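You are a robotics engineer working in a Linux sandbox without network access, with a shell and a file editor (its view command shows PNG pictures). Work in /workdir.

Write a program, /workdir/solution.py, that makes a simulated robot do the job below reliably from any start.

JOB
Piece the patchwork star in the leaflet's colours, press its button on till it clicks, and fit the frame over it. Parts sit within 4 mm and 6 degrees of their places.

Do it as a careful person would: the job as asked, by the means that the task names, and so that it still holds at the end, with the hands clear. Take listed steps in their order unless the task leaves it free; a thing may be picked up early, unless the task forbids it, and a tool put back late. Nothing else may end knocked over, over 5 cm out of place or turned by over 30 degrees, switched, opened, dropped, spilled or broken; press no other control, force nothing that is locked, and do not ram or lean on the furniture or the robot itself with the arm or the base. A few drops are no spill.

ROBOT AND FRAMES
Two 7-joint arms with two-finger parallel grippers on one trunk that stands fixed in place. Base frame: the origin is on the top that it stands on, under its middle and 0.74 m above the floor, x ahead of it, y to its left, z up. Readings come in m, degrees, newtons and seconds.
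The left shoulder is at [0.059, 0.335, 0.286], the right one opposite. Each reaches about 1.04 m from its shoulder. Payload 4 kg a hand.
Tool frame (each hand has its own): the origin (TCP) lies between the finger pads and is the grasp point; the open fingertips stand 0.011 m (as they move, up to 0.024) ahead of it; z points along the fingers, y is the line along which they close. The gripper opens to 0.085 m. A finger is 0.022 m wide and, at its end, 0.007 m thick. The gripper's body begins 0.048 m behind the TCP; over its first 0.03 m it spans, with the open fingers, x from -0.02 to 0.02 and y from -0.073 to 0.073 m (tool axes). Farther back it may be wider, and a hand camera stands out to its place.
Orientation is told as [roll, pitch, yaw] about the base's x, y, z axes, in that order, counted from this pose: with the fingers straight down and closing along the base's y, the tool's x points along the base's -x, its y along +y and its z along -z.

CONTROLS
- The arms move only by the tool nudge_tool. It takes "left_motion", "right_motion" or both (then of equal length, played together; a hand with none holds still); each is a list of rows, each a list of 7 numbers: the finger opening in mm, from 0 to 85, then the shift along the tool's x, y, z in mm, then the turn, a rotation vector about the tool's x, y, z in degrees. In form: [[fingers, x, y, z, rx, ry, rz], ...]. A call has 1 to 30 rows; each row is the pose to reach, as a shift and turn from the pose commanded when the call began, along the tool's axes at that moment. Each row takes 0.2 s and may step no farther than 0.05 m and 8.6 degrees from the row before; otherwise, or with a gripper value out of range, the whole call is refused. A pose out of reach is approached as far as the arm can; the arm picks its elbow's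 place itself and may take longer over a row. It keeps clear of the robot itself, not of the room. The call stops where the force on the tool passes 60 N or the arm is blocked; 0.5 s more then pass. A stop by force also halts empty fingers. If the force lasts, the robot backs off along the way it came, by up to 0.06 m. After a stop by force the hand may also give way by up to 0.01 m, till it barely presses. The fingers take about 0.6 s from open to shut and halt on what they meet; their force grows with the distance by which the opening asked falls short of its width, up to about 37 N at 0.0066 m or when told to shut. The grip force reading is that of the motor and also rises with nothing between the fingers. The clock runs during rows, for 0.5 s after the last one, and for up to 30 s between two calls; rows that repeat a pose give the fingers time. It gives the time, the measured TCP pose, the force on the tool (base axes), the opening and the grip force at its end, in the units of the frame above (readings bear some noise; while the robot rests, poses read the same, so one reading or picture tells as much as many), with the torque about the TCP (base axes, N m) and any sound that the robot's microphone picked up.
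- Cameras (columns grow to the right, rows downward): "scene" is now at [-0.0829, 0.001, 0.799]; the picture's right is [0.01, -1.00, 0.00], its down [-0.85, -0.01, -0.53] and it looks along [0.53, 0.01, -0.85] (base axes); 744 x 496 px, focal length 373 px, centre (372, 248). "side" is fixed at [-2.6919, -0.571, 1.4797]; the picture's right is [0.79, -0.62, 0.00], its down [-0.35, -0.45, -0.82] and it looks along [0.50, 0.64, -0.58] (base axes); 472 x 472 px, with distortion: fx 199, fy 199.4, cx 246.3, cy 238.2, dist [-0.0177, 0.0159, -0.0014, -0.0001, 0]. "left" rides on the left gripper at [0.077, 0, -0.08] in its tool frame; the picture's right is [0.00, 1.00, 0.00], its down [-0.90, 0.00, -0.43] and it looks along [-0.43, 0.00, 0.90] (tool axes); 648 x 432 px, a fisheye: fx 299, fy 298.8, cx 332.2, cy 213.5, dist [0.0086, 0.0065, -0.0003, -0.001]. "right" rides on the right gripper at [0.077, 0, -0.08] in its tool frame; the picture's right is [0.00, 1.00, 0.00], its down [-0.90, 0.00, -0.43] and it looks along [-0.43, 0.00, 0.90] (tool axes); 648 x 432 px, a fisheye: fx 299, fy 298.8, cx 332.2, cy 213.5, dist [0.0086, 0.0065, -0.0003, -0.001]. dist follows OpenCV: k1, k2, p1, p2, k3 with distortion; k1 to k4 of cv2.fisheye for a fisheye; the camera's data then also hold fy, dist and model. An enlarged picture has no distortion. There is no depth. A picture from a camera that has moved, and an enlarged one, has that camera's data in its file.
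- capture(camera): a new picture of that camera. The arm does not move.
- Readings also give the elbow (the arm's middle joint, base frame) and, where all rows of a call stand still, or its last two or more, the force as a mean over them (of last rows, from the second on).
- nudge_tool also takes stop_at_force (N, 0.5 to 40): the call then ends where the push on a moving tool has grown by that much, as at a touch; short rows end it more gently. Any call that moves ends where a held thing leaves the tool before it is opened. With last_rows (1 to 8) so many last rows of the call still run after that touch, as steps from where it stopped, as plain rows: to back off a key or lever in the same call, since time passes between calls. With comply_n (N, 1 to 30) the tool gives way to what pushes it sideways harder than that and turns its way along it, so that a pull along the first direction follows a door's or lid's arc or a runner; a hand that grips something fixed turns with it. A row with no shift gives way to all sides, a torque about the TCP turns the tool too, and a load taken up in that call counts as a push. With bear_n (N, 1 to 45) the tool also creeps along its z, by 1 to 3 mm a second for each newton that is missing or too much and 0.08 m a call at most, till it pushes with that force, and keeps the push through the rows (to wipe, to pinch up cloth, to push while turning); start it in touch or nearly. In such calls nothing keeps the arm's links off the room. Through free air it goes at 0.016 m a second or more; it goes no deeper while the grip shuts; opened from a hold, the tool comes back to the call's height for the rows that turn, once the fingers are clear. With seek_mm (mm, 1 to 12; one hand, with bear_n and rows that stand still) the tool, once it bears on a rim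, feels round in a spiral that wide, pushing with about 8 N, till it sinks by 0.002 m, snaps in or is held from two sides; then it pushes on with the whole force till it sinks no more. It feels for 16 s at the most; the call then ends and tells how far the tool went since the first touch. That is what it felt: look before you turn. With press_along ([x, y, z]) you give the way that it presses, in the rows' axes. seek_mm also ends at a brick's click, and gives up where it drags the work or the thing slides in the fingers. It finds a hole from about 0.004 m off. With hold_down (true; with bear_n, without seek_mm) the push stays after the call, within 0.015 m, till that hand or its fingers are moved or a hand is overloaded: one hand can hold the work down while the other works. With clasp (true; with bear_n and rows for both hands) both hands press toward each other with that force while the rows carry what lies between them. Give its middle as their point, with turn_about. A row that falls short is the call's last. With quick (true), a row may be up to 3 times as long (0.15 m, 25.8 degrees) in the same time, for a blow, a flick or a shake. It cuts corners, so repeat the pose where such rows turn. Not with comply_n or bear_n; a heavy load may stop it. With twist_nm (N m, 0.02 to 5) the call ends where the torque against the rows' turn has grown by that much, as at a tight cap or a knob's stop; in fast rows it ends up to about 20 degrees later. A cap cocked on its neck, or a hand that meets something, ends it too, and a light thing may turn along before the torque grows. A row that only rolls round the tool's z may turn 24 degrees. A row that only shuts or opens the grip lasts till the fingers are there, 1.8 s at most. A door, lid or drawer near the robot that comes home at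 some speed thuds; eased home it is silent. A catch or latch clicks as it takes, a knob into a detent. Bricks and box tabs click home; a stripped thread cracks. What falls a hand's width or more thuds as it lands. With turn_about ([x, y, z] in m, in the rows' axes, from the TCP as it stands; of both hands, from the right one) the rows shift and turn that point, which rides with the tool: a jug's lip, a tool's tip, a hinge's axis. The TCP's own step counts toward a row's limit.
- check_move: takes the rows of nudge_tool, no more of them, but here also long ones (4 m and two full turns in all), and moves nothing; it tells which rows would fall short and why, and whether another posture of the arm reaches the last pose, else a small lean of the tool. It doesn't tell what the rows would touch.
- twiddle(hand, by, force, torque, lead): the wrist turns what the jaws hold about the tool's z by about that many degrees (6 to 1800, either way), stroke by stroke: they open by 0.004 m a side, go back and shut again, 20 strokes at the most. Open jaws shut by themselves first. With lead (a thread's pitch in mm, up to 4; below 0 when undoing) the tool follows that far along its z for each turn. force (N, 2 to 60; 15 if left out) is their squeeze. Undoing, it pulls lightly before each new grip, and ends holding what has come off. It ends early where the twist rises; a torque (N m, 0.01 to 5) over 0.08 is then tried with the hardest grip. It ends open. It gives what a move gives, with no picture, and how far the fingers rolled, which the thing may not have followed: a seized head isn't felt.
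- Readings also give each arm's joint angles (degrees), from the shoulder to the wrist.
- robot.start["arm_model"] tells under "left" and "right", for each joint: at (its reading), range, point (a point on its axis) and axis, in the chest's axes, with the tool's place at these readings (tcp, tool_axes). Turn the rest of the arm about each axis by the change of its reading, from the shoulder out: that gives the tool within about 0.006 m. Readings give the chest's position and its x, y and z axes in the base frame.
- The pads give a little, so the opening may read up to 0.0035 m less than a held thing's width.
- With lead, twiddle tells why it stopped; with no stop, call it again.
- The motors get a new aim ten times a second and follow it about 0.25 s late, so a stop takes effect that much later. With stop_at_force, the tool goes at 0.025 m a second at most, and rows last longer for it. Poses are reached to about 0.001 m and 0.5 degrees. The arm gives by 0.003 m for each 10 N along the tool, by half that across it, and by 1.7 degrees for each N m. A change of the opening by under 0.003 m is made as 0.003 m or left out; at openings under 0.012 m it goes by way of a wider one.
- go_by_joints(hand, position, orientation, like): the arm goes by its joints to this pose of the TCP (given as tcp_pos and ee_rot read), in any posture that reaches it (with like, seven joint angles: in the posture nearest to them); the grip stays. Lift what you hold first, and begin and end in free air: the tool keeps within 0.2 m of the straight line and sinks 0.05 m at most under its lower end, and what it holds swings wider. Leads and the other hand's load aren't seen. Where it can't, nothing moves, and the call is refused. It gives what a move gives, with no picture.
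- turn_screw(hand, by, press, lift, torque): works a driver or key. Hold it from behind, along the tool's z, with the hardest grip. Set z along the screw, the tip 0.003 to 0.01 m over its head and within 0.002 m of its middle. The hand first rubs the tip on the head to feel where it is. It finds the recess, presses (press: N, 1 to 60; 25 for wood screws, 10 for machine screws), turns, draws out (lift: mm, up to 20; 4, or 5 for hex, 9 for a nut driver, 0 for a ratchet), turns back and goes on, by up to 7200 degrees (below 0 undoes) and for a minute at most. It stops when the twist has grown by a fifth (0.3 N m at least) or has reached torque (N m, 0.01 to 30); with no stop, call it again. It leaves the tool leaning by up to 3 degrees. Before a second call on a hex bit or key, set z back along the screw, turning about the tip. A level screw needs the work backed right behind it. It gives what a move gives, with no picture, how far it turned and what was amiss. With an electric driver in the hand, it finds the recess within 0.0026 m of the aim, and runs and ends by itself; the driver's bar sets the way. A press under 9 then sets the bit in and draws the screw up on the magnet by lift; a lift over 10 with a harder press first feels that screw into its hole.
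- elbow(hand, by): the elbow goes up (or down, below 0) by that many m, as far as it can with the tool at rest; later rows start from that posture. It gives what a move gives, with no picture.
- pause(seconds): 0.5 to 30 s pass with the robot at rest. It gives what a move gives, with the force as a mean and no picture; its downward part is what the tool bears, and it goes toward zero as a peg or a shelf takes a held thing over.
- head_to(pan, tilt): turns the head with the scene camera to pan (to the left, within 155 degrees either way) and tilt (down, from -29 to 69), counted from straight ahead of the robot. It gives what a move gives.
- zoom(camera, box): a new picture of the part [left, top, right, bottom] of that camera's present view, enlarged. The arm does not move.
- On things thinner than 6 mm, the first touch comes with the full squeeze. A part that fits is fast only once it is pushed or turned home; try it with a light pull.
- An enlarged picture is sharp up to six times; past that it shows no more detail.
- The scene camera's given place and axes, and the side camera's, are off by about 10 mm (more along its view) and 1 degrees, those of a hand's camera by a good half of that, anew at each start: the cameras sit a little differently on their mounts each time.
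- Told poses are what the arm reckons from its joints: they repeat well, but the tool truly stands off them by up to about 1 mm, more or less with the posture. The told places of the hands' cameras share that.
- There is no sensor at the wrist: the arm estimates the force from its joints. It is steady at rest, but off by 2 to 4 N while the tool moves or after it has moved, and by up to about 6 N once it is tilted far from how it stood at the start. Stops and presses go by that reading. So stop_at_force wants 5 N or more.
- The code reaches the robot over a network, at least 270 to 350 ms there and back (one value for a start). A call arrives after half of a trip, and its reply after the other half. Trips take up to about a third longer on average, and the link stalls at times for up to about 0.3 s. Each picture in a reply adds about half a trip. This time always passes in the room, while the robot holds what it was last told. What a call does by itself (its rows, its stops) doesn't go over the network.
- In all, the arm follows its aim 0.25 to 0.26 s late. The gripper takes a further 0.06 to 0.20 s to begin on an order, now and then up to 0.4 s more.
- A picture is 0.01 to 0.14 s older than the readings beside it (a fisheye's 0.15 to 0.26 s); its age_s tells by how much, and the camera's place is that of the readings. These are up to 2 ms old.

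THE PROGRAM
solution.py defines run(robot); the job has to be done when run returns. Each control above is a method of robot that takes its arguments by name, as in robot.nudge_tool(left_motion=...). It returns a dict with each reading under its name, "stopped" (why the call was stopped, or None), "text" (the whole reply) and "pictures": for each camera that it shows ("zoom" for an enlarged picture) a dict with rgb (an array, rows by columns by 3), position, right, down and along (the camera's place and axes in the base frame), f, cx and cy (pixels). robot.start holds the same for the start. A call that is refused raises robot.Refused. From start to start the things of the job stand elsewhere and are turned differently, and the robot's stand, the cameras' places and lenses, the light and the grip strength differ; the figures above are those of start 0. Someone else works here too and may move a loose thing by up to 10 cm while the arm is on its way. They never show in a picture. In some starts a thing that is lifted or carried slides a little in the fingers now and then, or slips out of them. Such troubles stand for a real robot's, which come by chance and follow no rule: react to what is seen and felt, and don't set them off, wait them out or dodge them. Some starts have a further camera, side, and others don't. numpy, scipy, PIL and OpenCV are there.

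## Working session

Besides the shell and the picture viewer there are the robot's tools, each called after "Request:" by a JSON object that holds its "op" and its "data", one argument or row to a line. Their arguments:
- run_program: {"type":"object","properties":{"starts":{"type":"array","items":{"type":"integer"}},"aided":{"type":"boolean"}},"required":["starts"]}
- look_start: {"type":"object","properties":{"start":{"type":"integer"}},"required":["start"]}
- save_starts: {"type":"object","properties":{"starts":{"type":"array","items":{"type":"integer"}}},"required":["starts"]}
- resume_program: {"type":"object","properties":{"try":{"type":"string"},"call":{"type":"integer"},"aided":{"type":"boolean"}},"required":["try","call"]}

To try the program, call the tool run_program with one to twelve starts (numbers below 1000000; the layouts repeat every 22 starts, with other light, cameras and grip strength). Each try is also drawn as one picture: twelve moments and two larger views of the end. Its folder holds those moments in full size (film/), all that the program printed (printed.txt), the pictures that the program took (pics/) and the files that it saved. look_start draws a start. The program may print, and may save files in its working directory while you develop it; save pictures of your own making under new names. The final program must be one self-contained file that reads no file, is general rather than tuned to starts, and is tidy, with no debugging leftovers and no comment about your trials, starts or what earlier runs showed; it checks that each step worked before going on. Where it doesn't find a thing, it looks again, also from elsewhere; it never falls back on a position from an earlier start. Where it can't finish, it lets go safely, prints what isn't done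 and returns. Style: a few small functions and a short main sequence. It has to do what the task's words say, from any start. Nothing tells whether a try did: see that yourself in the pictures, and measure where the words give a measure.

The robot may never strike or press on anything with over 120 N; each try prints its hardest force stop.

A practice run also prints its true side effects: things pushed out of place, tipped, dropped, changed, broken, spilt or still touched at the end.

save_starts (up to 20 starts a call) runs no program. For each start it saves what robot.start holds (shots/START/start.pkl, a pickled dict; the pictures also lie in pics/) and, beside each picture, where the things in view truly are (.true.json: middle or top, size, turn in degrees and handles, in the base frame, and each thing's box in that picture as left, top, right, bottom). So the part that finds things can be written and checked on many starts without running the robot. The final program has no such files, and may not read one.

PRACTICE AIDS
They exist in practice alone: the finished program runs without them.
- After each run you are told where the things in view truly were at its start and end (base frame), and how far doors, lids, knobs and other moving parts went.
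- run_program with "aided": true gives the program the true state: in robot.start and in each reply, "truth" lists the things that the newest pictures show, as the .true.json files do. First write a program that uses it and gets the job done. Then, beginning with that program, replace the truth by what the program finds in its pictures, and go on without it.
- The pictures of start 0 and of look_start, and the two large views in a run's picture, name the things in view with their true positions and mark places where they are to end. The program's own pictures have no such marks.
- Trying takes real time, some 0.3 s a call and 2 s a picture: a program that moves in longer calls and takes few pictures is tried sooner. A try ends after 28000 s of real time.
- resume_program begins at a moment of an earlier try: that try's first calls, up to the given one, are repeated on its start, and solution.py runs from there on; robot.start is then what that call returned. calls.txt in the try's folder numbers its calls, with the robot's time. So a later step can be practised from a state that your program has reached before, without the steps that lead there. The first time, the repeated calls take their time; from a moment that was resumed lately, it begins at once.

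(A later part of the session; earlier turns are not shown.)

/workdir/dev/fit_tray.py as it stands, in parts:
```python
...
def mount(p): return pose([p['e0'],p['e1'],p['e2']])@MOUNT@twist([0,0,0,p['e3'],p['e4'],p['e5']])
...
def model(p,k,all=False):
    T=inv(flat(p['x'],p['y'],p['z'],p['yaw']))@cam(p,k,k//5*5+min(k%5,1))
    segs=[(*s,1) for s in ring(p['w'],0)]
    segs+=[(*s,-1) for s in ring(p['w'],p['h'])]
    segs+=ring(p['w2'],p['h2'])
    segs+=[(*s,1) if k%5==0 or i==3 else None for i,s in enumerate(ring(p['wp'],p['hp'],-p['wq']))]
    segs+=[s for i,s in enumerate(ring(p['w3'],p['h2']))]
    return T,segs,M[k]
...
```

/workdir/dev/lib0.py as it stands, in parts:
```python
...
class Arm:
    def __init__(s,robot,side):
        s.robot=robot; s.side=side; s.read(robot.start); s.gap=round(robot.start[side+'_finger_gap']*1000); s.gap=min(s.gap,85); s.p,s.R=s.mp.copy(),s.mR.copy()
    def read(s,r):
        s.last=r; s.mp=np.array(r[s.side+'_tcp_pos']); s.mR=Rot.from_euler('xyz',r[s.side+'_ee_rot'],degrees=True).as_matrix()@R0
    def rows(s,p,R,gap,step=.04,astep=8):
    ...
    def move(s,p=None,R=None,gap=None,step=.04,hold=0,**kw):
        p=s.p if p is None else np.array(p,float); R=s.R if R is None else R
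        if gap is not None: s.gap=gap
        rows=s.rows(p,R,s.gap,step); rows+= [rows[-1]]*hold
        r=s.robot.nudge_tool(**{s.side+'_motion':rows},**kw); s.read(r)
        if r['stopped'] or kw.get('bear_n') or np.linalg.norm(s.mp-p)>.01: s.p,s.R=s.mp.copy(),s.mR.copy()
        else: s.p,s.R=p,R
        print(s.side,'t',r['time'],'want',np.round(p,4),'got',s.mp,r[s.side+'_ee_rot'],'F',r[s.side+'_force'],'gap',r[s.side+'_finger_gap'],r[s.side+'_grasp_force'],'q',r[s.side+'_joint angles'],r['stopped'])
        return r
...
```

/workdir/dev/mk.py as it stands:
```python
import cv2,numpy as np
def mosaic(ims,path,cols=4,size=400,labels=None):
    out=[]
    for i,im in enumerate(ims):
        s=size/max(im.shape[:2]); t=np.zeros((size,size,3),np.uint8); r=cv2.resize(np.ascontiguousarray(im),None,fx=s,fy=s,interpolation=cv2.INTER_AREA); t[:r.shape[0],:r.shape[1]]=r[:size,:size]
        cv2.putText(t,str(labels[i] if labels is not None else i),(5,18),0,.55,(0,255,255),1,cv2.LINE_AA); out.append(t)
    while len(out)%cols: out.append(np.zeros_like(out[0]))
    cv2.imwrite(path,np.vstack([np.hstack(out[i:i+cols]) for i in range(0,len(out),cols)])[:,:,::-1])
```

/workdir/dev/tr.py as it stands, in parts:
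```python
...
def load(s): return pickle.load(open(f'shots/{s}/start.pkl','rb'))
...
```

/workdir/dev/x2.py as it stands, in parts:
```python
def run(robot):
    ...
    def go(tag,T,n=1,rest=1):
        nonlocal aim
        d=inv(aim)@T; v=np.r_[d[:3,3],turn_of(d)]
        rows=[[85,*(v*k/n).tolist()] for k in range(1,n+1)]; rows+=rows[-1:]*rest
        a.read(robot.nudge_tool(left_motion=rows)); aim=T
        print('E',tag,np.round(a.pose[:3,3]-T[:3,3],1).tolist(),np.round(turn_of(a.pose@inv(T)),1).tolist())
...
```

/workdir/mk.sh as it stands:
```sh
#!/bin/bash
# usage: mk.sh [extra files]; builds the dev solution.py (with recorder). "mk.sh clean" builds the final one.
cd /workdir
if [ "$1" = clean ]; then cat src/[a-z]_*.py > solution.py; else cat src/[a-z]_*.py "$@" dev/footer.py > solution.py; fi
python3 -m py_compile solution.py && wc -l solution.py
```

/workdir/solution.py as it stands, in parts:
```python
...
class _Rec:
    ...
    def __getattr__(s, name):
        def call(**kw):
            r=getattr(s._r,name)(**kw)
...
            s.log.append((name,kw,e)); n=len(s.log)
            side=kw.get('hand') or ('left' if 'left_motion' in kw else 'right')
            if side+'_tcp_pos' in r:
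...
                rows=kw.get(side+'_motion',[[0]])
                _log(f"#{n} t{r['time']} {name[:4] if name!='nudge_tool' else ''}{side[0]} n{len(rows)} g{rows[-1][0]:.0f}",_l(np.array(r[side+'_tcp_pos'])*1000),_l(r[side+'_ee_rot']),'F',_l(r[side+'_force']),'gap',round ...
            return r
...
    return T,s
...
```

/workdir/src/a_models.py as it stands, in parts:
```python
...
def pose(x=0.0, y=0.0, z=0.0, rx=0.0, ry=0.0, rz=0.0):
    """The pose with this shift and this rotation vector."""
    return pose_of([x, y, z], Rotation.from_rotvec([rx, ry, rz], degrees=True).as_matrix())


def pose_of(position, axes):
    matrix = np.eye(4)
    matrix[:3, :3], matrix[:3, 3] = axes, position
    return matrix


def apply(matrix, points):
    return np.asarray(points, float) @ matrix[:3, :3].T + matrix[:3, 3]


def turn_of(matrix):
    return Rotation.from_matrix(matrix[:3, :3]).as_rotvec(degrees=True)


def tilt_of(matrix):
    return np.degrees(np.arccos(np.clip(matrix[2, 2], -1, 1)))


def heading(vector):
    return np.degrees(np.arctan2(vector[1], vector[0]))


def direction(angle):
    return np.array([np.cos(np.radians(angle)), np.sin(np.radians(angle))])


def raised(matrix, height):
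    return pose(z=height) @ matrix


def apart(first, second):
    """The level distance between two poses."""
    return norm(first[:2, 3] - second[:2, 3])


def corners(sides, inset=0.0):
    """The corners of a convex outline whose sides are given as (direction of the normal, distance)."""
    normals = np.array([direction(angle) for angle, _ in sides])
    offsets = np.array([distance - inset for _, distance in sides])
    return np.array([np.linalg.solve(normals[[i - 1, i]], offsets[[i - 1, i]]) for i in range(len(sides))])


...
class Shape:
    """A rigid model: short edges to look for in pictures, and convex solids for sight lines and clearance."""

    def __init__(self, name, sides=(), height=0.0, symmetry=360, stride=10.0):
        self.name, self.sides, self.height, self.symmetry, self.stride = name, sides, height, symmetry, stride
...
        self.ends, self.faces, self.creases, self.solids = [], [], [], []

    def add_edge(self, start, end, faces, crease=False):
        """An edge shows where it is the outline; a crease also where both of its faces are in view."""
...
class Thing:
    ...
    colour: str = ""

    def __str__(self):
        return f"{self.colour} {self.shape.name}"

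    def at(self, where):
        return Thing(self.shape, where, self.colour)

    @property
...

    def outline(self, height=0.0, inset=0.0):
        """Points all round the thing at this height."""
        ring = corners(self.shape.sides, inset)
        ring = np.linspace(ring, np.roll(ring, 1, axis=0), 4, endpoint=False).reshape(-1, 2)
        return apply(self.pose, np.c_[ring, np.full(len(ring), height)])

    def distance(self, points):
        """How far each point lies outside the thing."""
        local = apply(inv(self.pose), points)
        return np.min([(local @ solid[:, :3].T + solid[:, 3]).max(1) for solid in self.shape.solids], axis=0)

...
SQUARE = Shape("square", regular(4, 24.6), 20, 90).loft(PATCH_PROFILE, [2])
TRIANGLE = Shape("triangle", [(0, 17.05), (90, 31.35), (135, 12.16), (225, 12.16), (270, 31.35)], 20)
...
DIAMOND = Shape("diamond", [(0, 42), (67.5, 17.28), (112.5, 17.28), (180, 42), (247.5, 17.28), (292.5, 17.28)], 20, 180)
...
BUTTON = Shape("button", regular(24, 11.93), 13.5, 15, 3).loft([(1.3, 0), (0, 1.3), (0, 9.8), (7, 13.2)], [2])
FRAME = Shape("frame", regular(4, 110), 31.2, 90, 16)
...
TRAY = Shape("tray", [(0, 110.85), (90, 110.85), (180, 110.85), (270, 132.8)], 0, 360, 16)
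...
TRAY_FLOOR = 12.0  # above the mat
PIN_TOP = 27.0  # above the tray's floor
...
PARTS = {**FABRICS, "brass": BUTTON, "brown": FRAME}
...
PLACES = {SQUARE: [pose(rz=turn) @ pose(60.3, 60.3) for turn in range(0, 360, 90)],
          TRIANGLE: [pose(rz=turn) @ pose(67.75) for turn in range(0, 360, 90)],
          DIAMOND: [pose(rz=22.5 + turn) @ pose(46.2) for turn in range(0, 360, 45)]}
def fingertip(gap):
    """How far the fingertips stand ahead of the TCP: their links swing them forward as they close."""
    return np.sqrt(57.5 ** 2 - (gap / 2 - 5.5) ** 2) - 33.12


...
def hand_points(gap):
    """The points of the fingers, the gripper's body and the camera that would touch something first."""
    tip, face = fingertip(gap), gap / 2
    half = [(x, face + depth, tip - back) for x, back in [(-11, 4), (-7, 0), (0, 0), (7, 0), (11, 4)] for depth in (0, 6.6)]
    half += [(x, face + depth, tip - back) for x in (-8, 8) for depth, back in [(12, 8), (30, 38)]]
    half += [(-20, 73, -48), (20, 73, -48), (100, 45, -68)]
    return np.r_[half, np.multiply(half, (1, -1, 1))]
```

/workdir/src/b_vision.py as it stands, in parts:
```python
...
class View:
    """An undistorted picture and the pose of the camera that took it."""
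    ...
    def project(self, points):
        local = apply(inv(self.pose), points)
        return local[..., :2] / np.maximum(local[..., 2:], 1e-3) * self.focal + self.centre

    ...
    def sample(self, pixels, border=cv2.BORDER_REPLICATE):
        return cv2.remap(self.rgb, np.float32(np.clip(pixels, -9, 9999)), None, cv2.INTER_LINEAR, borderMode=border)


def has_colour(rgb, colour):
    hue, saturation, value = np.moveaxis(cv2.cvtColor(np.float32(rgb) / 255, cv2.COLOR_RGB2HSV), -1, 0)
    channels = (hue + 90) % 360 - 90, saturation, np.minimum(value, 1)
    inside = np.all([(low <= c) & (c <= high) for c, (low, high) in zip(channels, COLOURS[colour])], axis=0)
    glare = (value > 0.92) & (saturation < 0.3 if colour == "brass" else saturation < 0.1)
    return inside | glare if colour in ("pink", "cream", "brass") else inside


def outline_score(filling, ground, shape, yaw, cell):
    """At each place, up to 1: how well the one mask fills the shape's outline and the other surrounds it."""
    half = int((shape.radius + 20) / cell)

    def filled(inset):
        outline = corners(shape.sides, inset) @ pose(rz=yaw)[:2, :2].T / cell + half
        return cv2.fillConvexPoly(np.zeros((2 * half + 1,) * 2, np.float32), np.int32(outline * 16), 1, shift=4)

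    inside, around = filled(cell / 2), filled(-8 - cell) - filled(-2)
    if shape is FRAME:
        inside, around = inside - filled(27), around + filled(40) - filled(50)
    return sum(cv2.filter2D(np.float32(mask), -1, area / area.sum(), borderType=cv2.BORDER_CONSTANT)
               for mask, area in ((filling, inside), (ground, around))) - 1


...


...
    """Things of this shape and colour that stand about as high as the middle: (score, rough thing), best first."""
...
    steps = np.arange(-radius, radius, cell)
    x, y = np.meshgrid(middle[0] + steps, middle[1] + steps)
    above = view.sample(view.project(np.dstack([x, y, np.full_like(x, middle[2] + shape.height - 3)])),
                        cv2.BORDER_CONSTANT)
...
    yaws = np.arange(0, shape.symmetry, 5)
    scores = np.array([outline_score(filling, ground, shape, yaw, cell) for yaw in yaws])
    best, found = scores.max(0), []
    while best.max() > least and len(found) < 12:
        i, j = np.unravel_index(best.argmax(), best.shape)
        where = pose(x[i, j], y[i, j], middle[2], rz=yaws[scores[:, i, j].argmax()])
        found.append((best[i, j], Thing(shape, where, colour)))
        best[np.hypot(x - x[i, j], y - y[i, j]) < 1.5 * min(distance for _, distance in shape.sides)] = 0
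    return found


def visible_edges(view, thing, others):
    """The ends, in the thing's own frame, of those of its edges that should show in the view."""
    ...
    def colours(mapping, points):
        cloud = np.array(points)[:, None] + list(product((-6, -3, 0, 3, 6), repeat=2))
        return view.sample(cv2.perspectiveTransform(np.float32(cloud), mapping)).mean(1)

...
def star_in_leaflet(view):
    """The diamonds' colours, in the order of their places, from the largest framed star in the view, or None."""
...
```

View /workdir/tmp/m.png

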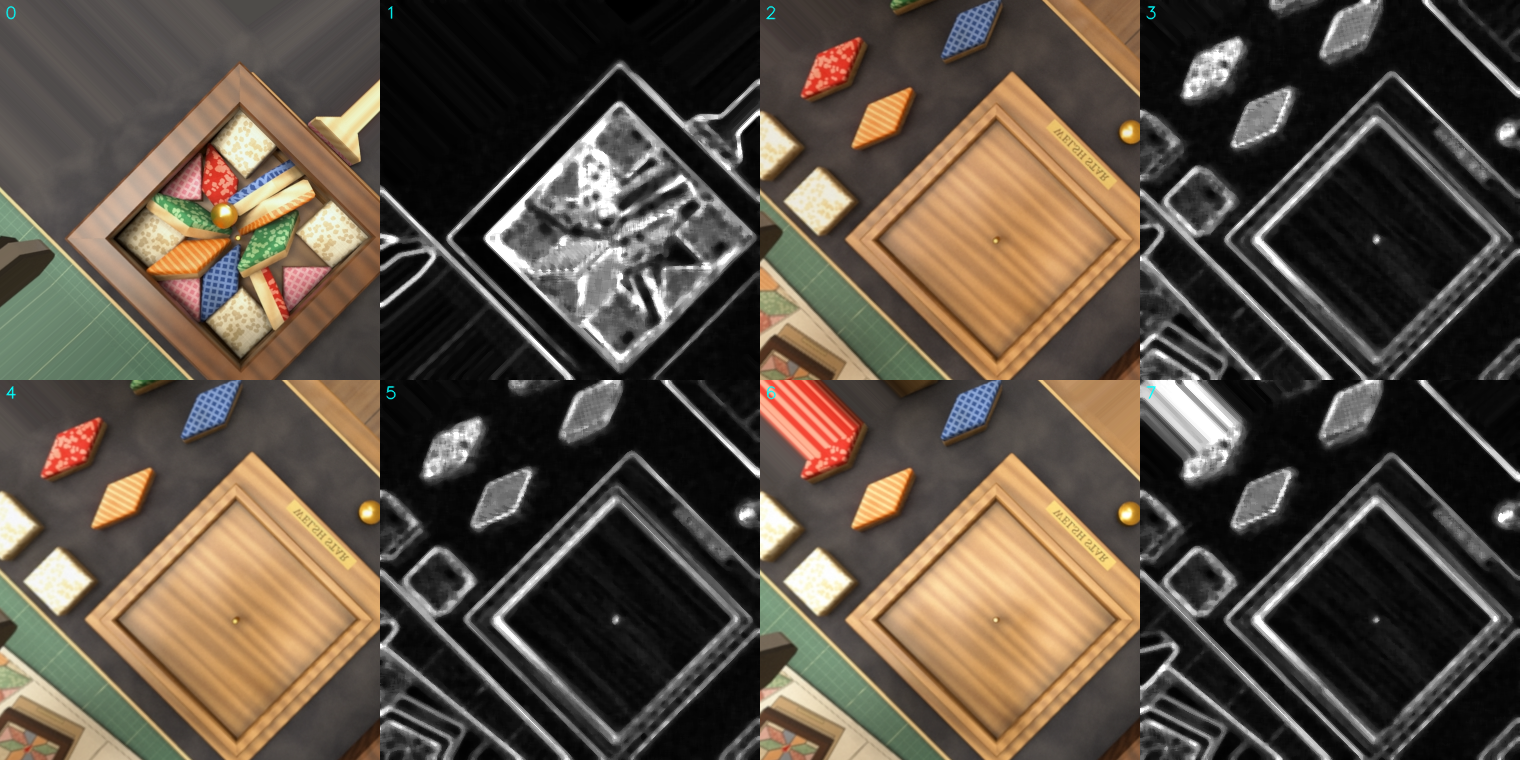

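```bash
cd /workdir; python3 - <<'E'
p='src/b_vision.py'; s=open(p).read()
a=s.index("def spot("); b=s.index("    yaws = np.arange(0, shape.symmetry, 5)")
s=s[:a]+'''def patterned(above, cell):
    """Where a view from above shows a fine pattern: that tells orange fabric from wood."""
    blue = np.log(above[..., 2] + 25)
    detail = cv2.GaussianBlur(blue, (0, 0), 0.7 / cell) - cv2.GaussianBlur(blue, (0, 0), 1.6 / cell)
    return cv2.medianBlur(np.abs(detail), 5) > 0.015


def spot(view, shape, colour, middle, radius, least=0.45):
    """Things of this shape and colour that stand about as high as the middle: (score, rough thing), best first."""
    cell = 3.0 if shape in (TRAY, FRAME) else 1.25
    steps = np.arange(-radius, radius, cell)
    x, y = np.meshgrid(middle[0] + steps, middle[1] + steps)
    above = view.sample(view.project(np.dstack([x, y, np.full_like(x, middle[2] + shape.height - 3)])),
                        cv2.BORDER_CONSTANT)
    smooth = cv2.GaussianBlur(above, (0, 0), 1.5 / cell)
    filling = has_colour(smooth, colour) & (patterned(above, cell) if colour == "orange" else True)
    ground = has_colour(smooth, "mat") if shape is TRAY else ~filling
'''+s[b:]
open(p,'w').write(s)
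p='src/a_models.py'; s=open(p).read()
s=s.replace('''        self.ends, self.faces, self.creases, self.solids = [], [], [], []
''','''        self.radius = norm(corners(sides), axis=1).max() if sides else 0.0
        self.ends, self.faces, self.creases, self.solids = [], [], [], []
''')
s=s.replace('''    def outline(self,''','''    @property
    def middle(self):
        return apply(self.pose, [0, 0, self.shape.height / 2])

    def outline(self,''')
open(p,'w').write(s)
p='src/b_vision.py'; s=open(p).read()
s=s.replace("int((norm(corners(shape.sides), axis=1).max() + 20) / cell)","int((shape.radius + 20) / cell)")
open(p,'w').write(s)
E
cat > src/c_arm.py <<'E'


# ---------------------------------------------------------------- arms

DOWNWARD = np.diag([-1.0, 1.0, -1.0, 1.0])  # the tool's axes at zero roll, pitch and yaw
TOLD_MOUNT = pose(77, 0, -80, ry=-25.5) @ pose(rz=90)  # the hand's camera in the tool frame
SIGHT = pose(77, 0, -80, ry=-10)  # its z axis is the middle of what that camera sees clear of the fingers
OPEN = 85.0


class Trouble(Exception):
    """A step that did not work."""


def tool_pose(position, yaw, lean=0.0):
    """The fingers point down, leaning about their closing line, and the camera looks toward the yaw."""
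    return pose(*position, rz=yaw) @ pose(ry=lean) @ DOWNWARD


class Arm:
    """One arm with its gripper and its camera. Its aim is the commanded pose, its pose the measured one."""

    def __init__(self, robot, side):
        self.robot, self.side = robot, side
        self.read(robot.start)
        self.aim, self.opening, self.mount, self.calibrated = self.pose, OPEN, TOLD_MOUNT, False
        model, self.lens = robot.start["arm_model"][side], robot.start["pictures"][side]
        joints = 1000 * np.array([*model["point"][1::2], model["tcp"]])
        self.shoulder = joints[0] + 1000 * np.array(robot.start["chest position"])
        self.upper_arm, self.forearm, self.hand = norm(np.diff(joints, axis=0), axis=1)
        self.mirror = np.sign(self.shoulder[1])

    def read(self, reply):
        turn = Rotation.from_euler("xyz", reply[f"{self.side}_ee_rot"], degrees=True).as_matrix()
        self.pose = pose_of(1000 * np.array(reply[f"{self.side}_tcp_pos"]), turn) @ DOWNWARD
        self.gap = 1000 * reply[f"{self.side}_finger_gap"]
        self.joints = reply[f"{self.side}_joint angles"]
        self.force = np.array(reply[f"{self.side}_force"])
        self.report = reply["text"]
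        return reply["stopped"]

    def strain(self, tool):
        """How near to its limits the arm stands at this pose, with the elbow up: over 1 is out of reach."""
        reach = tool[:3, 3] - self.hand * tool[:3, 2] - self.shoulder
        span, longest = norm(reach), self.upper_arm + self.forearm - 18
        if not 290 < span < longest:
            return np.inf
        hinge = np.r_[direction(heading(reach) + 90), 0]
        drop = np.arccos((span ** 2 + self.forearm ** 2 - self.upper_arm ** 2) / (2 * span * self.forearm))
        forearm = (np.cos(drop) * reach + np.sin(drop) * np.cross(hinge, reach)) / span
        bend = np.degrees(np.arccos(forearm @ tool[:3, 2]))
        wrist = np.cross(forearm, tool[:3, 2])
        roll = np.degrees(np.arctan2(wrist @ tool[:3, 0], -wrist @ tool[:3, 1]))
        return max((span / longest) ** 3, abs(bend - 65) / 47, abs(roll) / 155, 1.3 - wrist @ hinge / norm(wrist),
                   abs(self.winding(tool) - 180) / 165)

    def winding(self, tool):
        """The tool's yaw from the arm's own direction, from 0 to 360; the wrist cannot roll through 0."""
        return (heading(tool[:3, 1]) - 90 - heading(tool[:3, 3] - self.shoulder)) % 360

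    def wound(self):
        """The present winding, on that side of 0 or 360 on which the wrist stands."""
        winding = self.winding(self.aim)
        return winding + 360 * round((180 - self.mirror * self.joints[6] - winding) / 360)

    def path(self, goals, stride):
        """Poses a row apart through the goals, rolling the wrist the way that its range allows."""
        here, wound, poses = self.aim, self.wound(), []
        for goal in goals:
            swing = (heading(goal[:3, 3] - self.shoulder) - heading(here[:3, 3] - self.shoulder) + 180) % 360 - 180
            roll = (heading(goal[:3, 1]) - heading(here[:3, 1]) + 180) % 360 - 180
            if abs(roll - swing) > 10:
                roll = self.winding(goal) - wound + swing
            shift, lean = goal[:3, 3] - here[:3, 3], turn_of(inv(pose(rz=roll) @ here) @ goal)
            count = int(max(norm(shift) / stride, np.hypot(roll, norm(lean)) / 7.5)) + 1
            for share in np.arange(1, count + 1) / count:
                axes = pose(rz=share * roll) @ here @ pose(0, 0, 0, *share * lean)
                poses.append(pose_of(here[:3, 3] + share * shift, axes[:3, :3]))
            here, wound = goal, wound + roll - swing
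        return poses

    def move(self, *goals, opening=None, stride=45.0, **options):
        """Goes through the goals and rests at the last; tells why it stopped early, if it did."""
        self.opening = self.opening if opening is None else float(np.clip(opening, 0, OPEN))
        poses, stopped = self.path(goals or [self.aim], stride), None
        poses += poses[-1:]
        while poses and not stopped:
            steps = inv(self.aim) @ poses[:30]
            rows = [[self.opening, *step[:3, 3].tolist(), *turn_of(step).tolist()] for step in steps]
            stopped = self.read(self.robot.nudge_tool(**{f"{self.side}_motion": rows}, **options))
            self.aim, poses = poses[len(rows) - 1], poses[len(rows):]
            miss = inv(self.aim) @ self.pose
            if norm(miss[:3, 3]) > 4 + 0.4 * norm(self.force) or norm(turn_of(miss)) > 3:
                stopped = stopped or "the arm fell short"
            if stopped:
                self.aim = self.pose
        return stopped

    def go(self, *goals, **options):
        """A move through free air, which has to arrive. It also mends what a stop left unknown of the aim."""
        stopped = self.move(*goals, **options)
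        if stopped:
            raise Trouble(stopped)
        miss = inv(self.aim) @ self.pose
        self.aim = self.aim @ pose(*0.3 * miss[:3, 3], *0.3 * turn_of(miss))

    def park(self):
        outward = 20 * self.mirror
        beside = tool_pose([*self.shoulder[:2] + 400 * direction(outward), 370], outward + np.clip(self.wound(), 90, 270))
        self.move(raised(self.aim, max(0, 260 - self.aim[2, 3])), beside)

    def look(self, point, radius):
        """An enlarged picture of what lies within the radius of the point."""
        ray, field = apply(inv(self.pose @ self.mount), point), np.array([[-1, -0.8], [1, 0.6]])
        middle = np.clip(ray[:2] / ray[2], *0.7 * field)
        low, high = (np.clip(middle + side * radius / ray[2], *field) for side in (-1, 1))
        rays = np.array([low, (high[0], low[1]), (low[0], high[1]), high])
        slant = norm(rays, axis=1, keepdims=True)
        x, y = (self.lens["f"] * rays * np.arctan(slant) / slant + [self.lens["cx"], self.lens["cy"]]).T
        box = [max(0, int(edge)) for edge in (max(x[::2]), max(y[:2]), min(x[1::2]), min(y[2:]))]
        view = View(self.robot.zoom(camera=self.side, box=box)["pictures"]["zoom"], inv(TOLD_MOUNT) @ self.mount)
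        self.pose = view.pose @ inv(self.mount)
        return view

    def fingers(self):
        return Thing(fingers(self.gap), self.pose)

    def find_mount(self):
        """Finds how the camera truly sits on the hand, from where it sees the finger pads."""
        view = self.look(self.pose[:3, 3], self.gap / 2 + 30)
        seen, support = fit(view, self.fingers(), (20, 16, 20, 2, 2, 2), passes=(1, 0.5, 0.25, 0.25))
        if support > 0.65:
            self.mount = inv(seen) @ view.pose
        return support > 0.65
E
cat > src/d_bench.py <<'E'


# ---------------------------------------------------------------- what is where

class Bench:
    """The arms and what is known of the kit. Wanted and laid parts are in the tray's frame, a load in the tool's."""

    def __init__(self, robot):
        self.robot, self.arms = robot, [Arm(robot, "left"), Arm(robot, "right")]
        self.arm = self.tray = self.load = None
        self.wanted, self.laid, self.loose, self.homes, self.mirages = [], [], [], [], []

    def missing(self):
        return [part for part in self.wanted if part not in self.laid]

    def in_tray(self, part):
        return part.at(self.tray.pose @ part.pose)

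    def in_hand(self):
        return self.load.at(self.arm.pose @ self.load.pose)

    def things(self, but=None):
        laid = [self.in_tray(part) for part in self.laid if part is not but]
        return [thing for thing in (self.tray, *laid, *self.loose) if thing is not but]

    def in_the_way(self, thing, but=None):
        """What may hide some of the thing from the working hand's camera."""
        near = [other for other in self.things(but)
                if apart(other.pose, thing.pose) < other.shape.radius + thing.shape.radius + 10]
        return [self.arm.fingers(), *near, *([self.in_hand()] if self.load else [])]

    def clearance(self, points, but=None):
        return min(thing.distance(points).min() for thing in self.things(but)
                   if thing is self.tray or norm(points - thing.middle, axis=1).min() < thing.shape.radius + 25)

    def viewpoint(self, arm, point, distance, turns=(90, 270)):
        """An easy tool pose from which the camera looks down on the point, and how awkward it is."""
        options = []
        for turn, slant in product(turns, (0, 12, -12, 24, -24, 36)):
            tool = tool_pose(point, heading(self.tray.pose[:3, 0]) + turn, slant) @ pose(z=-distance) @ inv(SIGHT)
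            roll = abs(arm.winding(tool) - arm.wound())
            options.append((tool, max(arm.strain(tool), 0.85) + abs(slant) / 200 + roll / 4000))
        return min(options, key=lambda option: option[1])

    def use(self, arm):
        """Gives the work to this arm; the other one gets out of its way."""
        if arm is not self.arm:
            self.arms[arm is self.arms[0]].park()
            self.arm = arm
            arm.go(self.viewpoint(arm, self.tray.middle, 340, range(0, 360, 45))[0], opening=OPEN)
        if not arm.calibrated:
            calibrate(self)

    def overlook(self, point, distance, radius, turns=(90, 270)):
        """A picture of the point from above, taken by the working hand unless the other reaches much better."""
        self.use(min(self.arms, key=lambda arm: self.viewpoint(arm, point, distance, turns)[1] - 0.15 * (arm is self.arm)))
        self.arm.go(self.viewpoint(self.arm, point, distance, turns)[0], opening=OPEN)
        return self.arm.look(point, radius)


def spot_tray(bench):
    """Finds roughly where the tray stands, with the head's camera."""
    for pan, tilt in [(0, 55), (35, 55), (-35, 55), (0, 40)]:
        bench.robot.head_to(pan=pan, tilt=tilt)
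        view = View(bench.robot.capture(camera="scene")["pictures"]["scene"])
        for _, tray in spot(view, TRAY, "wooden", (450, 0, 20), 600, 0.35):
            return tray
        for arm in bench.arms:
            arm.park()
        bench.arm = None
    raise Trouble("the tray is not to be seen")


def tray_in(bench, view):
    """The tray's pose, from a picture that shows all of it."""
    def merit(trial):
        name_plate = view.sample(view.project(apply(trial[0], [[(x, -122, 0) for x in range(-100, 101, 10)]])))
        return trial[1] - has_colour(name_plate, "mat").mean()

    for _, rough in spot(view, TRAY, "wooden", bench.tray.middle, 280, 0.35):
        guesses = [rough.at(rough.pose @ pose(y=-11, rz=turn) @ pose(y=11)) for turn in range(0, 360, 90)]
        best = max((fit(view, guess, (12, 12, 8, 0, 0, 4), [bench.arm.fingers()]) for guess in guesses), key=merit)
        if merit(best) > 0.42:
            return best[0]
    raise Trouble("the tray is not where it was")


def calibrate(bench):
    """Finds the mount of the working hand's camera, then turns it till opposite views of the tray agree."""
    arm, sightings = bench.arm, []
    first = min(range(0, 180, 15), key=lambda turn: sum(
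        bench.viewpoint(arm, bench.tray.middle, 320, [turn + half])[1] for half in (0, 180)))
    turns = sorted((first, first + 180), key=lambda turn: abs(
        arm.winding(bench.viewpoint(arm, bench.tray.middle, 320, [turn])[0]) - arm.wound()))
    for turn in turns:
        arm.go(bench.viewpoint(arm, bench.tray.middle, 320, [turn])[0], opening=OPEN)
        if arm.find_mount():
            break
    else:
        raise Trouble(f"the {arm.side} camera does not show its fingers")
    for turn in turns:
        arm.go(bench.viewpoint(arm, bench.tray.middle, 320, [turn])[0])
        bench.tray.pose = tray_in(bench, arm.look(bench.tray.middle, 190))
        swings = [np.cross(axis, bench.tray.middle - arm.pose[:3, 3]) for axis in arm.pose[:3, :2].T]
        sightings.append((bench.tray.middle, np.radians(swings).T))
    (one, one_rate), (other, other_rate) = sightings
    tilt = np.linalg.solve((one_rate - other_rate)[:2], (other - one)[:2])
    if norm(tilt) > 1.5:
        raise Trouble("the views of the tray do not agree")
    arm.mount, arm.calibrated = pose(0, 0, 0, *tilt) @ arm.mount, True
    bench.tray.pose = pose(*other_rate @ tilt) @ bench.tray.pose


def find_tray(bench):
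    bench.tray = spot_tray(bench)
    bench.use(min(bench.arms, key=lambda arm: norm(bench.tray.middle - arm.shoulder)))


def read_leaflet(bench):
    """The parts at their places in the tray, in the leaflet's order and colours."""
    for turn, lean in product((0, -30, 30, -75, 75, 180), (-22, -10)):
        around = bench.tray.pose @ pose(rz=turn)
        tool = around @ tool_pose([60, 20, 220], 90, lean)
        if bench.arm.strain(tool) < 1:
            bench.arm.go(tool)
            star = star_in_leaflet(bench.arm.look(apply(around, [80, 270, 50]), 200))
            if star:
                return [*(Thing(SQUARE, place, "cream") for place in PLACES[SQUARE]),
                        *(Thing(TRIANGLE, place, "pink") for place in PLACES[TRIANGLE]),
                        *(Thing(DIAMOND, place, colour) for place, colour in zip(PLACES[DIAMOND], star)),
                        Thing(BUTTON, pose(z=DIAMOND.height), "brass"), Thing(FRAME, pose(), "brown")]
    raise Trouble("the leaflet cannot be read")


def survey(bench, turns=(90, 270)):
    """Looks over the mat for the parts that are not yet laid."""
    needed, leads = [part.colour for part in bench.missing()], []
    for along in (290, 0, -290):
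        point = apply(bench.tray.pose, [along, -40, -TRAY_FLOOR])
        view = bench.overlook(point, 400, 250, turns)
        leads += [lead for colour in set(needed) for lead in spot(view, PARTS[colour], colour, point, 270)]
    bench.loose = []
    for _, part in sorted(leads, key=lambda lead: any(apart(lead[1].pose, m) < 12 for m in bench.mirages) - lead[0]):
        twins = [bench.in_tray(other) for other in bench.laid if other.colour == part.colour]
        if part.colour in needed and all(apart(part.pose, other.pose) > 25 for other in bench.loose + twins):
            needed.remove(part.colour)
            bench.loose.append(part)
    bench.homes = bench.homes or [part.pose for part in bench.loose]


def level_spread(part, shift, turn):
    return shift, shift, 0, 0, 0, 0 if part.shape is BUTTON else turn


def measure(bench, part):
    """Measures a loose part from the hand that hovers over it."""
    view, others = bench.arm.look(part.middle, part.shape.radius + 35), bench.in_the_way(part, part)
    trials = []
    for level in bench.tray.middle[2] + np.array([-TRAY_FLOOR, 0, DIAMOND.height]):
        for score, rough in spot(view, part.shape, part.colour, (*part.middle[:2], level), part.shape.radius + 35, 0.3)[:1]:
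            trials.append(fit(view, rough, level_spread(part, 6, 6), others))
    trials.append(fit(view, part, level_spread(part, 6, 6), others))
    where, support = max(trials, key=lambda trial: trial[1])
    if support < 0.5:
        bench.mirages.append(part.pose)
        raise Trouble(f"the {part} is not where it was seen")
    part.pose = where


def measure_load(bench):
    """Measures how the load sits in the fingers, where it may have slid."""
    arm, part = bench.arm, bench.in_hand()
    view = arm.look(part.middle, part.shape.radius + 15)
    pivot = inv(bench.load.pose) @ pose(z=fingertip(arm.gap) - 4)
    where, support = fit(view, part, (6, 1.5, 5, 1, 10, 1.5), [arm.fingers()], (1, 0.5, 0.3), pivot)
    if support < 0.45:
        raise Trouble(f"the {part} has slid too far in the fingers")
    bench.load.pose = inv(arm.pose) @ where


def measure_tray(bench):
    """Measures the tray again from close by, as it is loose."""
    view = bench.arm.look(bench.tray.middle, 150)
    where, support = fit(view, bench.tray, (4, 4, 1, 0, 0, 2), bench.in_the_way(bench.tray, bench.tray))
    if support < 0.45:
        raise Trouble("the tray has moved")
    bench.tray.pose = where


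def misfit(bench, part):
    """The pose of a part that has been put in, relative to its place."""
    there = bench.in_tray(part)
    view = bench.arm.look(there.middle, part.shape.radius + 15)
    where, support = fit(view, there, (4, 4, 6, 5, 5, 5), bench.in_the_way(there, part))
    if support < 0.4:
        raise Trouble(f"the {part} is not in its place")
    return inv(there.pose) @ where
E
cat > src/e_job.py <<'E'


# ---------------------------------------------------------------- handling

# shape: its width between the pads, heights for the fingertips on it, and poses whose y axis is a closing line
GRIPS = {SQUARE: (49.2, (12, 15), [pose(rz=turn) for turn in range(0, 360, 90)]),
         TRIANGLE: (34.3, (12, 15), [pose(rz=turn) for turn in (90, 270)]),
         DIAMOND: (34.5, (12, 15), [pose(rz=turn) for turn in (22.5, 157.5, 202.5, 337.5)]),
         BUTTON: (23.9, (2.5, 5), [pose(rz=turn) for turn in range(0, 360, 45)]),
         FRAME: (27.6, (21.5,), [pose(rz=turn) @ pose(y=96.2, rz=flip)
                                 for turn in range(0, 360, 90) for flip in (0, 180)])}


def over(bench, tool):
    """The tool pose raised so far that the hand and its load pass over everything on the mat."""
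    lowest = apply(tool, [0, 0, 36])[2]
    if bench.load:
        lowest = bench.load.at(tool @ bench.load.pose).outline()[:, 2].min()
    tops = [thing.outline(thing.shape.height)[:, 2].max() for thing in bench.things()]
    return raised(tool, max(*tops, bench.tray.middle[2] + PIN_TOP) + 11 - lowest)


def grips_on(bench, part):
    """The ways to take a loose part: (awkwardness, arm, tool pose in the part's frame, opening on the way in)."""
    width, heights, lines = GRIPS[part.shape]
    for line, lean in product(lines, (0, 8, 16, 24, 32, -8, -16, -24)):
        for rank, (height, margin) in enumerate(product(heights, (16, 6))):
            grip = line @ tool_pose([0, 0, height], 0, lean) @ pose(z=-fingertip(width))
            tool = part.pose @ grip
            hand = apply(tool, np.r_[hand_points(width), hand_points(width + margin)])
            if hand[:, 2].min() > part.outline()[:, 2].min() + 1 and bench.clearance(hand, part) > 0.7:
                for arm in bench.arms:
                    strain = max(arm.strain(tool), arm.strain(raised(tool, 50)))
                    roll = abs(arm.winding(tool) - arm.wound())
                    if strain < 1:
                        yield (max(strain, 0.8) + max(lean / 60, -lean / 40) + roll / 3000 + 0.3 * rank
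                               + 0.3 * (arm is not bench.arm), arm, grip, width + margin)
                break


def free_spots(bench, part):
    """Poses on the mat, where parts lay at first or nearer to the tray, that have room for this one."""
    mat = bench.tray.middle[2] - TRAY_FLOOR
    for home, share in product(bench.homes, (1, 0.8)):
        where = pose(*(share * home[:2, 3] + (1 - share) * bench.tray.middle[:2]), mat, rz=heading(part.pose[:3, 0]))
        if bench.clearance(np.vstack([part.at(where).outline(8, inset) for inset in (-10, 0, 10)]), part) > 2:
            yield where


def plan(bench, part, place):
    """The easiest way to bring the part to its place, or else nearer to it: (arm, grip, opening, goal)."""
    grips = list(grips_on(bench, part))
    there = [bench.tray.pose @ place.pose @ pose(rz=turn) for turn in range(0, 360, max(part.shape.symmetry, 45))]
    for goals in (there, free_spots(bench, part)):
        options = []
        for goal, (cost, arm, grip, opening) in product(goals, grips):
            strain = max(arm.strain(goal @ grip), arm.strain(raised(goal @ grip, 45)))
            roll = abs(arm.winding(goal @ grip) - arm.winding(part.pose @ grip))
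            if strain < 1:
                options.append((cost + max(strain, 0.8) + roll / 1500 + apart(goal, bench.tray.pose) / 300,
                                arm, grip, opening, goal))
        if options:
            return min(options, key=lambda option: option[0])[1:]
    raise Trouble(f"the fingers cannot get at the {part}")


def pick(bench, part, place):
    """Takes a loose part, and tells the pose that it is to be brought to."""
    for look in range(4):
        arm, grip, opening, goal = plan(bench, part, place)
        hover = over(bench, part.pose @ grip)
        if look and apart(hover, arm.aim) < 10 and norm(turn_of(inv(hover) @ arm.aim)) < 12:
            break
        bench.use(arm)
        arm.go(hover, opening=opening)
        measure(bench, part)
    else:
        raise Trouble(f"the {part} does not lie still")
    width = GRIPS[part.shape][0]
    arm.go(raised(part.pose @ grip, 18), opening=opening)
    arm.go(part.pose @ grip, stride=4, stop_at_force=10)
    arm.move(opening=width - 8)
    if abs(arm.gap - width) > 2:
        raise Trouble(f"the fingers have missed the {part}")
    bench.loose.remove(part)
    bench.load = part.at(inv(grip))
    return goal


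def carry(bench, goal):
    arm = bench.arm
    arm.go(over(bench, arm.aim), over(bench, goal @ inv(bench.load.pose)), stride=30)
    if arm.gap < GRIPS[bench.load.shape][0] - 3:
        raise Trouble(f"the {bench.load} has slipped out")


def lower(bench, goal):
    """Lowers the load toward the goal for as far as the fingers have room; tells how far it stopped short."""
    arm, tool = bench.arm, goal @ inv(bench.load.pose)
    hand = apply(tool, np.r_[hand_points(arm.gap), hand_points(arm.gap + 8)])
    lift = next((lift for lift in np.arange(0.5, 14, 0.5) if bench.clearance(hand + [0, 0, lift]) > 0.8), None)
    if lift is None:
        raise Trouble(f"the {bench.load} sits too deep in the fingers")
    arm.go(raised(over(bench, tool), -8))
    stopped = arm.move(raised(tool, lift), stride=3, stop_at_force=10)
    return arm.pose[2, 3] - tool[2, 3] - lift if stopped else 0.0


def release(bench):
    arm, bench.load = bench.arm, None
    arm.move(opening=arm.gap + 8)
    arm.go(raised(arm.aim, max(over(bench, arm.aim)[2, 3] - arm.aim[2, 3], 25)))


def press(bench, part, force):
    """Presses on a part with the shut fingers; tells whether it clicked."""
    arm, there = bench.arm, bench.in_tray(part)
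    tool = tool_pose(apply(there.pose, [0, 0, part.shape.height]), heading(arm.aim[:3, 1]) - 90) @ pose(z=-fingertip(0))
    arm.go(raised(tool, 14), opening=0)
    arm.move(raised(tool, -0.3 * force), stride=1.5, stop_at_force=force)
    clicked = "click" in arm.report
    arm.go(over(bench, tool), opening=60)
    return clicked


def install(bench, place):
    """Brings the nearest fitting part to the place, or on its way there."""
    parts = [part for part in bench.loose if part.colour == place.colour]
    if not parts:
        raise Trouble(f"no {place} is to be seen")
    goal = inv(bench.tray.pose) @ pick(bench, min(parts, key=lambda part: apart(part.pose, bench.tray.pose)), place)
    carry(bench, bench.tray.pose @ goal)
    measure_load(bench)
    if apart(goal, place.pose) > 20:
        lower(bench, bench.tray.pose @ goal)
        bench.loose.append(place.at(bench.tray.pose @ goal))
        return release(bench)
    measure_tray(bench)
    if lower(bench, bench.tray.pose @ goal) > (8 if place.shape is BUTTON else 3):
        raise Trouble(f"the {place} does not go in")
    if place.shape is BUTTON:
        bench.arm.move(raised(bench.arm.aim, -18), stride=1, stop_at_force=40)
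        bench.arm.look(bench.tray.middle + [0, 0, 20], 30)
    release(bench)
    misfit(bench, place)
    bench.laid.append(place)


def let_go(bench):
    """Sets down what the working hand still holds, and lifts it clear."""
    arm = bench.arm
    if bench.load and abs(arm.gap - GRIPS[bench.load.shape][0]) < 3:
        spots = [spot for spot in free_spots(bench, bench.in_hand()) if arm.strain(spot @ inv(bench.load.pose)) < 1]
        goal = min(spots, key=lambda spot: apart(spot, arm.aim))
        carry(bench, goal)
        lower(bench, goal)
    release(bench)


def take_stock(bench):
    """After a trouble: finds out again where everything is."""
    let_go(bench)
    bench.tray.pose = tray_in(bench, bench.overlook(bench.tray.middle, 340, 230))
    survey(bench)


def run(robot):
    bench, troubles = Bench(robot), 0
    find_tray(bench)
    bench.wanted = read_leaflet(bench)
    survey(bench)
    while bench.missing() and troubles < 5:
        try:
            install(bench, bench.missing()[0])
        except Trouble as trouble:
            print("Trouble:", trouble)
            troubles += 1
            take_stock(bench)
    bench.overlook(bench.tray.middle, 300, 140)
    if bench.missing():
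        print("Not done:", ", ".join(map(str, bench.missing())))
E
cat > dev/footer.py <<'E'


import pickle as _pickle, traceback as _tb, time as _time, builtins as _b
_LOG=[]; _SUM=[]
def _log(*a): _LOG.append(' '.join(map(str,a)))
def print(*a):
    _log('>>',*a); _SUM.append(f'#{len(_REC.log)} '+' '.join(map(str,a))[:110])
def _l(v): return str(np.round(v,1).tolist()).replace(',','')
class _Rec:
    def __init__(s, robot):
        s._r=robot; s.start=robot.start; s.Refused=robot.Refused; s.log=[]
    def __getattr__(s, name):
        def call(**kw):
            r=getattr(s._r,name)(**kw)
            e=dict(r); e['pictures']={k:{**p,'rgb':None} for k,p in r['pictures'].items()}
            s.log.append((name,kw,e)); n=len(s.log)
            side=kw.get('hand') or ('left' if 'left_motion' in kw else 'right')
            if side+'_tcp_pos' in r:
                extra=[l[:100] for l in r['text'].split('\n') if not l.startswith(('time','left_','right_','chest','head')) and 'joints allow' not in l]
                rows=kw.get(side+'_motion',[[0]])
                _log(f"#{n} t{r['time']} {name[:4] if name!='nudge_tool' else ''}{side[0]} n{len(rows)} g{rows[-1][0]:.0f}",_l(np.array(r[side+'_tcp_pos'])*1000),_l(r[side+'_ee_rot']),'F',_l(r[side+'_force']),'gap',round(r[side+'_finger_gap']*1000,1),'q',_l(np.int32(r[side+'_joint angles'])),*extra)
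            return r
        return call
_FITS=[]
_fit=fit
def _plain(t): return (t.shape.name,t.colour,t.pose)
def fit(view,thing,spread,others=(),*a,**k):
    T,s=_fit(view,thing,spread,others,*a,**k); d=inv(thing.pose)@T; who=[f.name for f in _tb.extract_stack() if not f.name.startswith('<')][-2]
    _FITS.append(dict(n=len(_REC.log),who=who,view=view.pose,thing=_plain(thing),others=[_plain(o) for o in others],T=T,s=s))
    _log(f"#{len(_REC.log)} fit {who} {thing} s={s:.2f}",_l(T[:3,3]),f"yaw {heading(T[:3,0]):.1f} tilt {tilt_of(T):.1f} d",_l(np.r_[d[:3,3],turn_of(d)]))
    return T,s
_move=Arm.move
def _mv(s,*a,**k):
    r=_move(s,*a,**k); _LOG[-1]+=' OFF '+_l(s.pose[:3,3]-s.aim[:3,3])+_l(turn_of(s.pose@inv(s.aim))); return r
Arm.move=_mv
_cal=calibrate
def calibrate(b):
    _cal(b); a=b.arm; _log('mount',a.side,_l(a.mount[:3,3]-TOLD_MOUNT[:3,3]),np.round(turn_of(inv(TOLD_MOUNT)@a.mount),2),'tray',_l(b.tray.middle))
_run=run
def run(robot):
    global _REC
    _REC=_Rec(robot); t0=_time.time()
    try: _run(_REC)
    except Exception: _log(_tb.format_exc()); _SUM.append('CRASH '+_tb.format_exc()[-400:])
    _pickle.dump((dict(robot.start),_REC.log,_FITS),open('log.pkl','wb')); open('log.txt','w').write('\n'.join(_LOG)+'\n')
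    _b.print('\n'.join(_SUM[:6]+_SUM[6:][-2:]),'| real',round(_time.time()-t0),'cpu',round(_time.process_time()))
E
cat > dev/dbg.py <<'E'
import sys,json,glob,pickle,time,os,re
sys.path.insert(0,'/workdir/dev')
from mk import mosaic
for _f in sorted(glob.glob('/workdir/src/[a-z]_*.py')): exec(compile(open(_f).read(),_f,'exec'))
np.set_printoptions(suppress=True,precision=2,linewidth=170)
def v6(T): return np.r_[T[:3,3],turn_of(T)]
def overlay(view,things,others=(),im=None,col=(0,255,0)):
    im=np.uint8(view.rgb).copy() if im is None else im
    for t in things:
        for e in view.project(apply(t.pose,visible_edges(view,t,[o for o in others if o is not t]))):
            a,b=e[0]*.7+e[1]*.3,e[0]*.3+e[1]*.7
            cv2.line(im,tuple(np.int32(a*16).tolist()),tuple(np.int32(b*16).tolist()),col,1,cv2.LINE_AA,4)
    return im
SH={s.name:s for s in (SQUARE,TRIANGLE,DIAMOND,BUTTON,FRAME,TRAY)}
class Run:
    def __init__(s,name):
        s.d=glob.glob(f'/workdir/runs/{name}')[0]; s.name=s.d.split('/')[-1]
        s.start,L,s.fits=pickle.load(open(s.d+'/log.pkl','rb')); s.L=[None]+L
        fs=sorted((f for f in glob.glob(s.d+'/pics/*.png') if '/000_' not in f),key=lambda f:int(f.split('/')[-1].split('_')[0]))
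        ns=[n for n in range(1,len(s.L)) for _ in s.L[n][2]['pictures']]; assert len(ns)==len(fs),(len(ns),len(fs)); s.files=dict(zip(ns,fs))
    def view(s,n):
        p=dict(next(iter(s.L[n][2]['pictures'].values()))); p['rgb']=cv2.imread(s.files[n])[:,:,::-1]
        fs=[f for f in s.fits if s.L[f['n']][1].get('camera')==s.L[n][1]['camera']]
        if not fs: return View(p)
        f=min(fs,key=lambda f:abs(f['n']-n)+1000*(f['n']<n)); q=dict(next(iter(s.L[f['n']][2]['pictures'].values()))); q['rgb']=p['rgb']
        return View(p,inv(View(q).pose)@f['view'])
    def gap(s,n):
        side=s.L[n][1]['camera']
        return next((1000*s.L[k][2][side+'_finger_gap'] for k in range(n,0,-1) if side+'_finger_gap' in s.L[k][2]),85.2)
    def thing(s,t,n): return Thing(fingers(s.gap(n)) if t[0]=='fingers' else SH[t[0]],t[2],t[1])
    def case(s,f): return s.view(f['n']),s.thing(f['thing'],f['n']),[s.thing(o,f['n']) for o in f['others']]
    def shot(s,n):
        fs=[f for f in s.fits if f['n']==n]
        if not fs: return np.uint8(s.view(n).rgb)
        im=None
        for nm in {f['thing'][:2] for f in fs}:
            f=max((f for f in fs if f['thing'][:2]==nm),key=lambda f:f['s']); v,t,o=s.case(f); im=overlay(v,[t.at(f['T'])],o,im)
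        return im
def runs(pat): return [Run(d.split('/')[-1]) for d in sorted(glob.glob('/workdir/runs/'+pat)) if os.path.exists(d+'/log.pkl')]
E
cat > dev/pics.py <<'E'
from dbg import *
# usage: pics.py cols size run:n,n,n run:n ...
ims=[];lb=[]
for a in sys.argv[3:]:
    r,ns=a.split(':'); R=Run(r.replace('/','_start'))
    for n in map(int,ns.split(',')):
        n=sorted(R.files)[n] if n<0 else min(k for k in R.files if k>=n); ims.append(R.shot(n)); lb.append(f'{r}:{n}')
mosaic(ims,'/workdir/tmp/m.png',int(sys.argv[1]),int(sys.argv[2]),lb)
E
cat > show <<'E'
#!/usr/bin/env python3
import sys,re
t=open('/workdir/runs/'+sys.argv[1].replace('/','_start')+'/log.txt').read()
a=int(sys.argv[2]) if len(sys.argv)>2 else 0; b=int(sys.argv[3]) if len(sys.argv)>3 else 1e9; n=0
for l in t.split('\n'):
    m=re.match(r'#(\d+)',l)
    if m: n=int(m.group(1))
    if 'q' not in sys.argv[4:]: l=re.sub(r' q \[[^\]]*\]','',l)
    l=re.sub(r'stopped in (row \d+) \(\w+ hand\): the force on the tool changed[^O]*',r'FORCE \1 ',l)
    if a<=n<=b: print(l[:260])
E
chmod +x show; ./mk.sh
```

```text
954 solution.py
```

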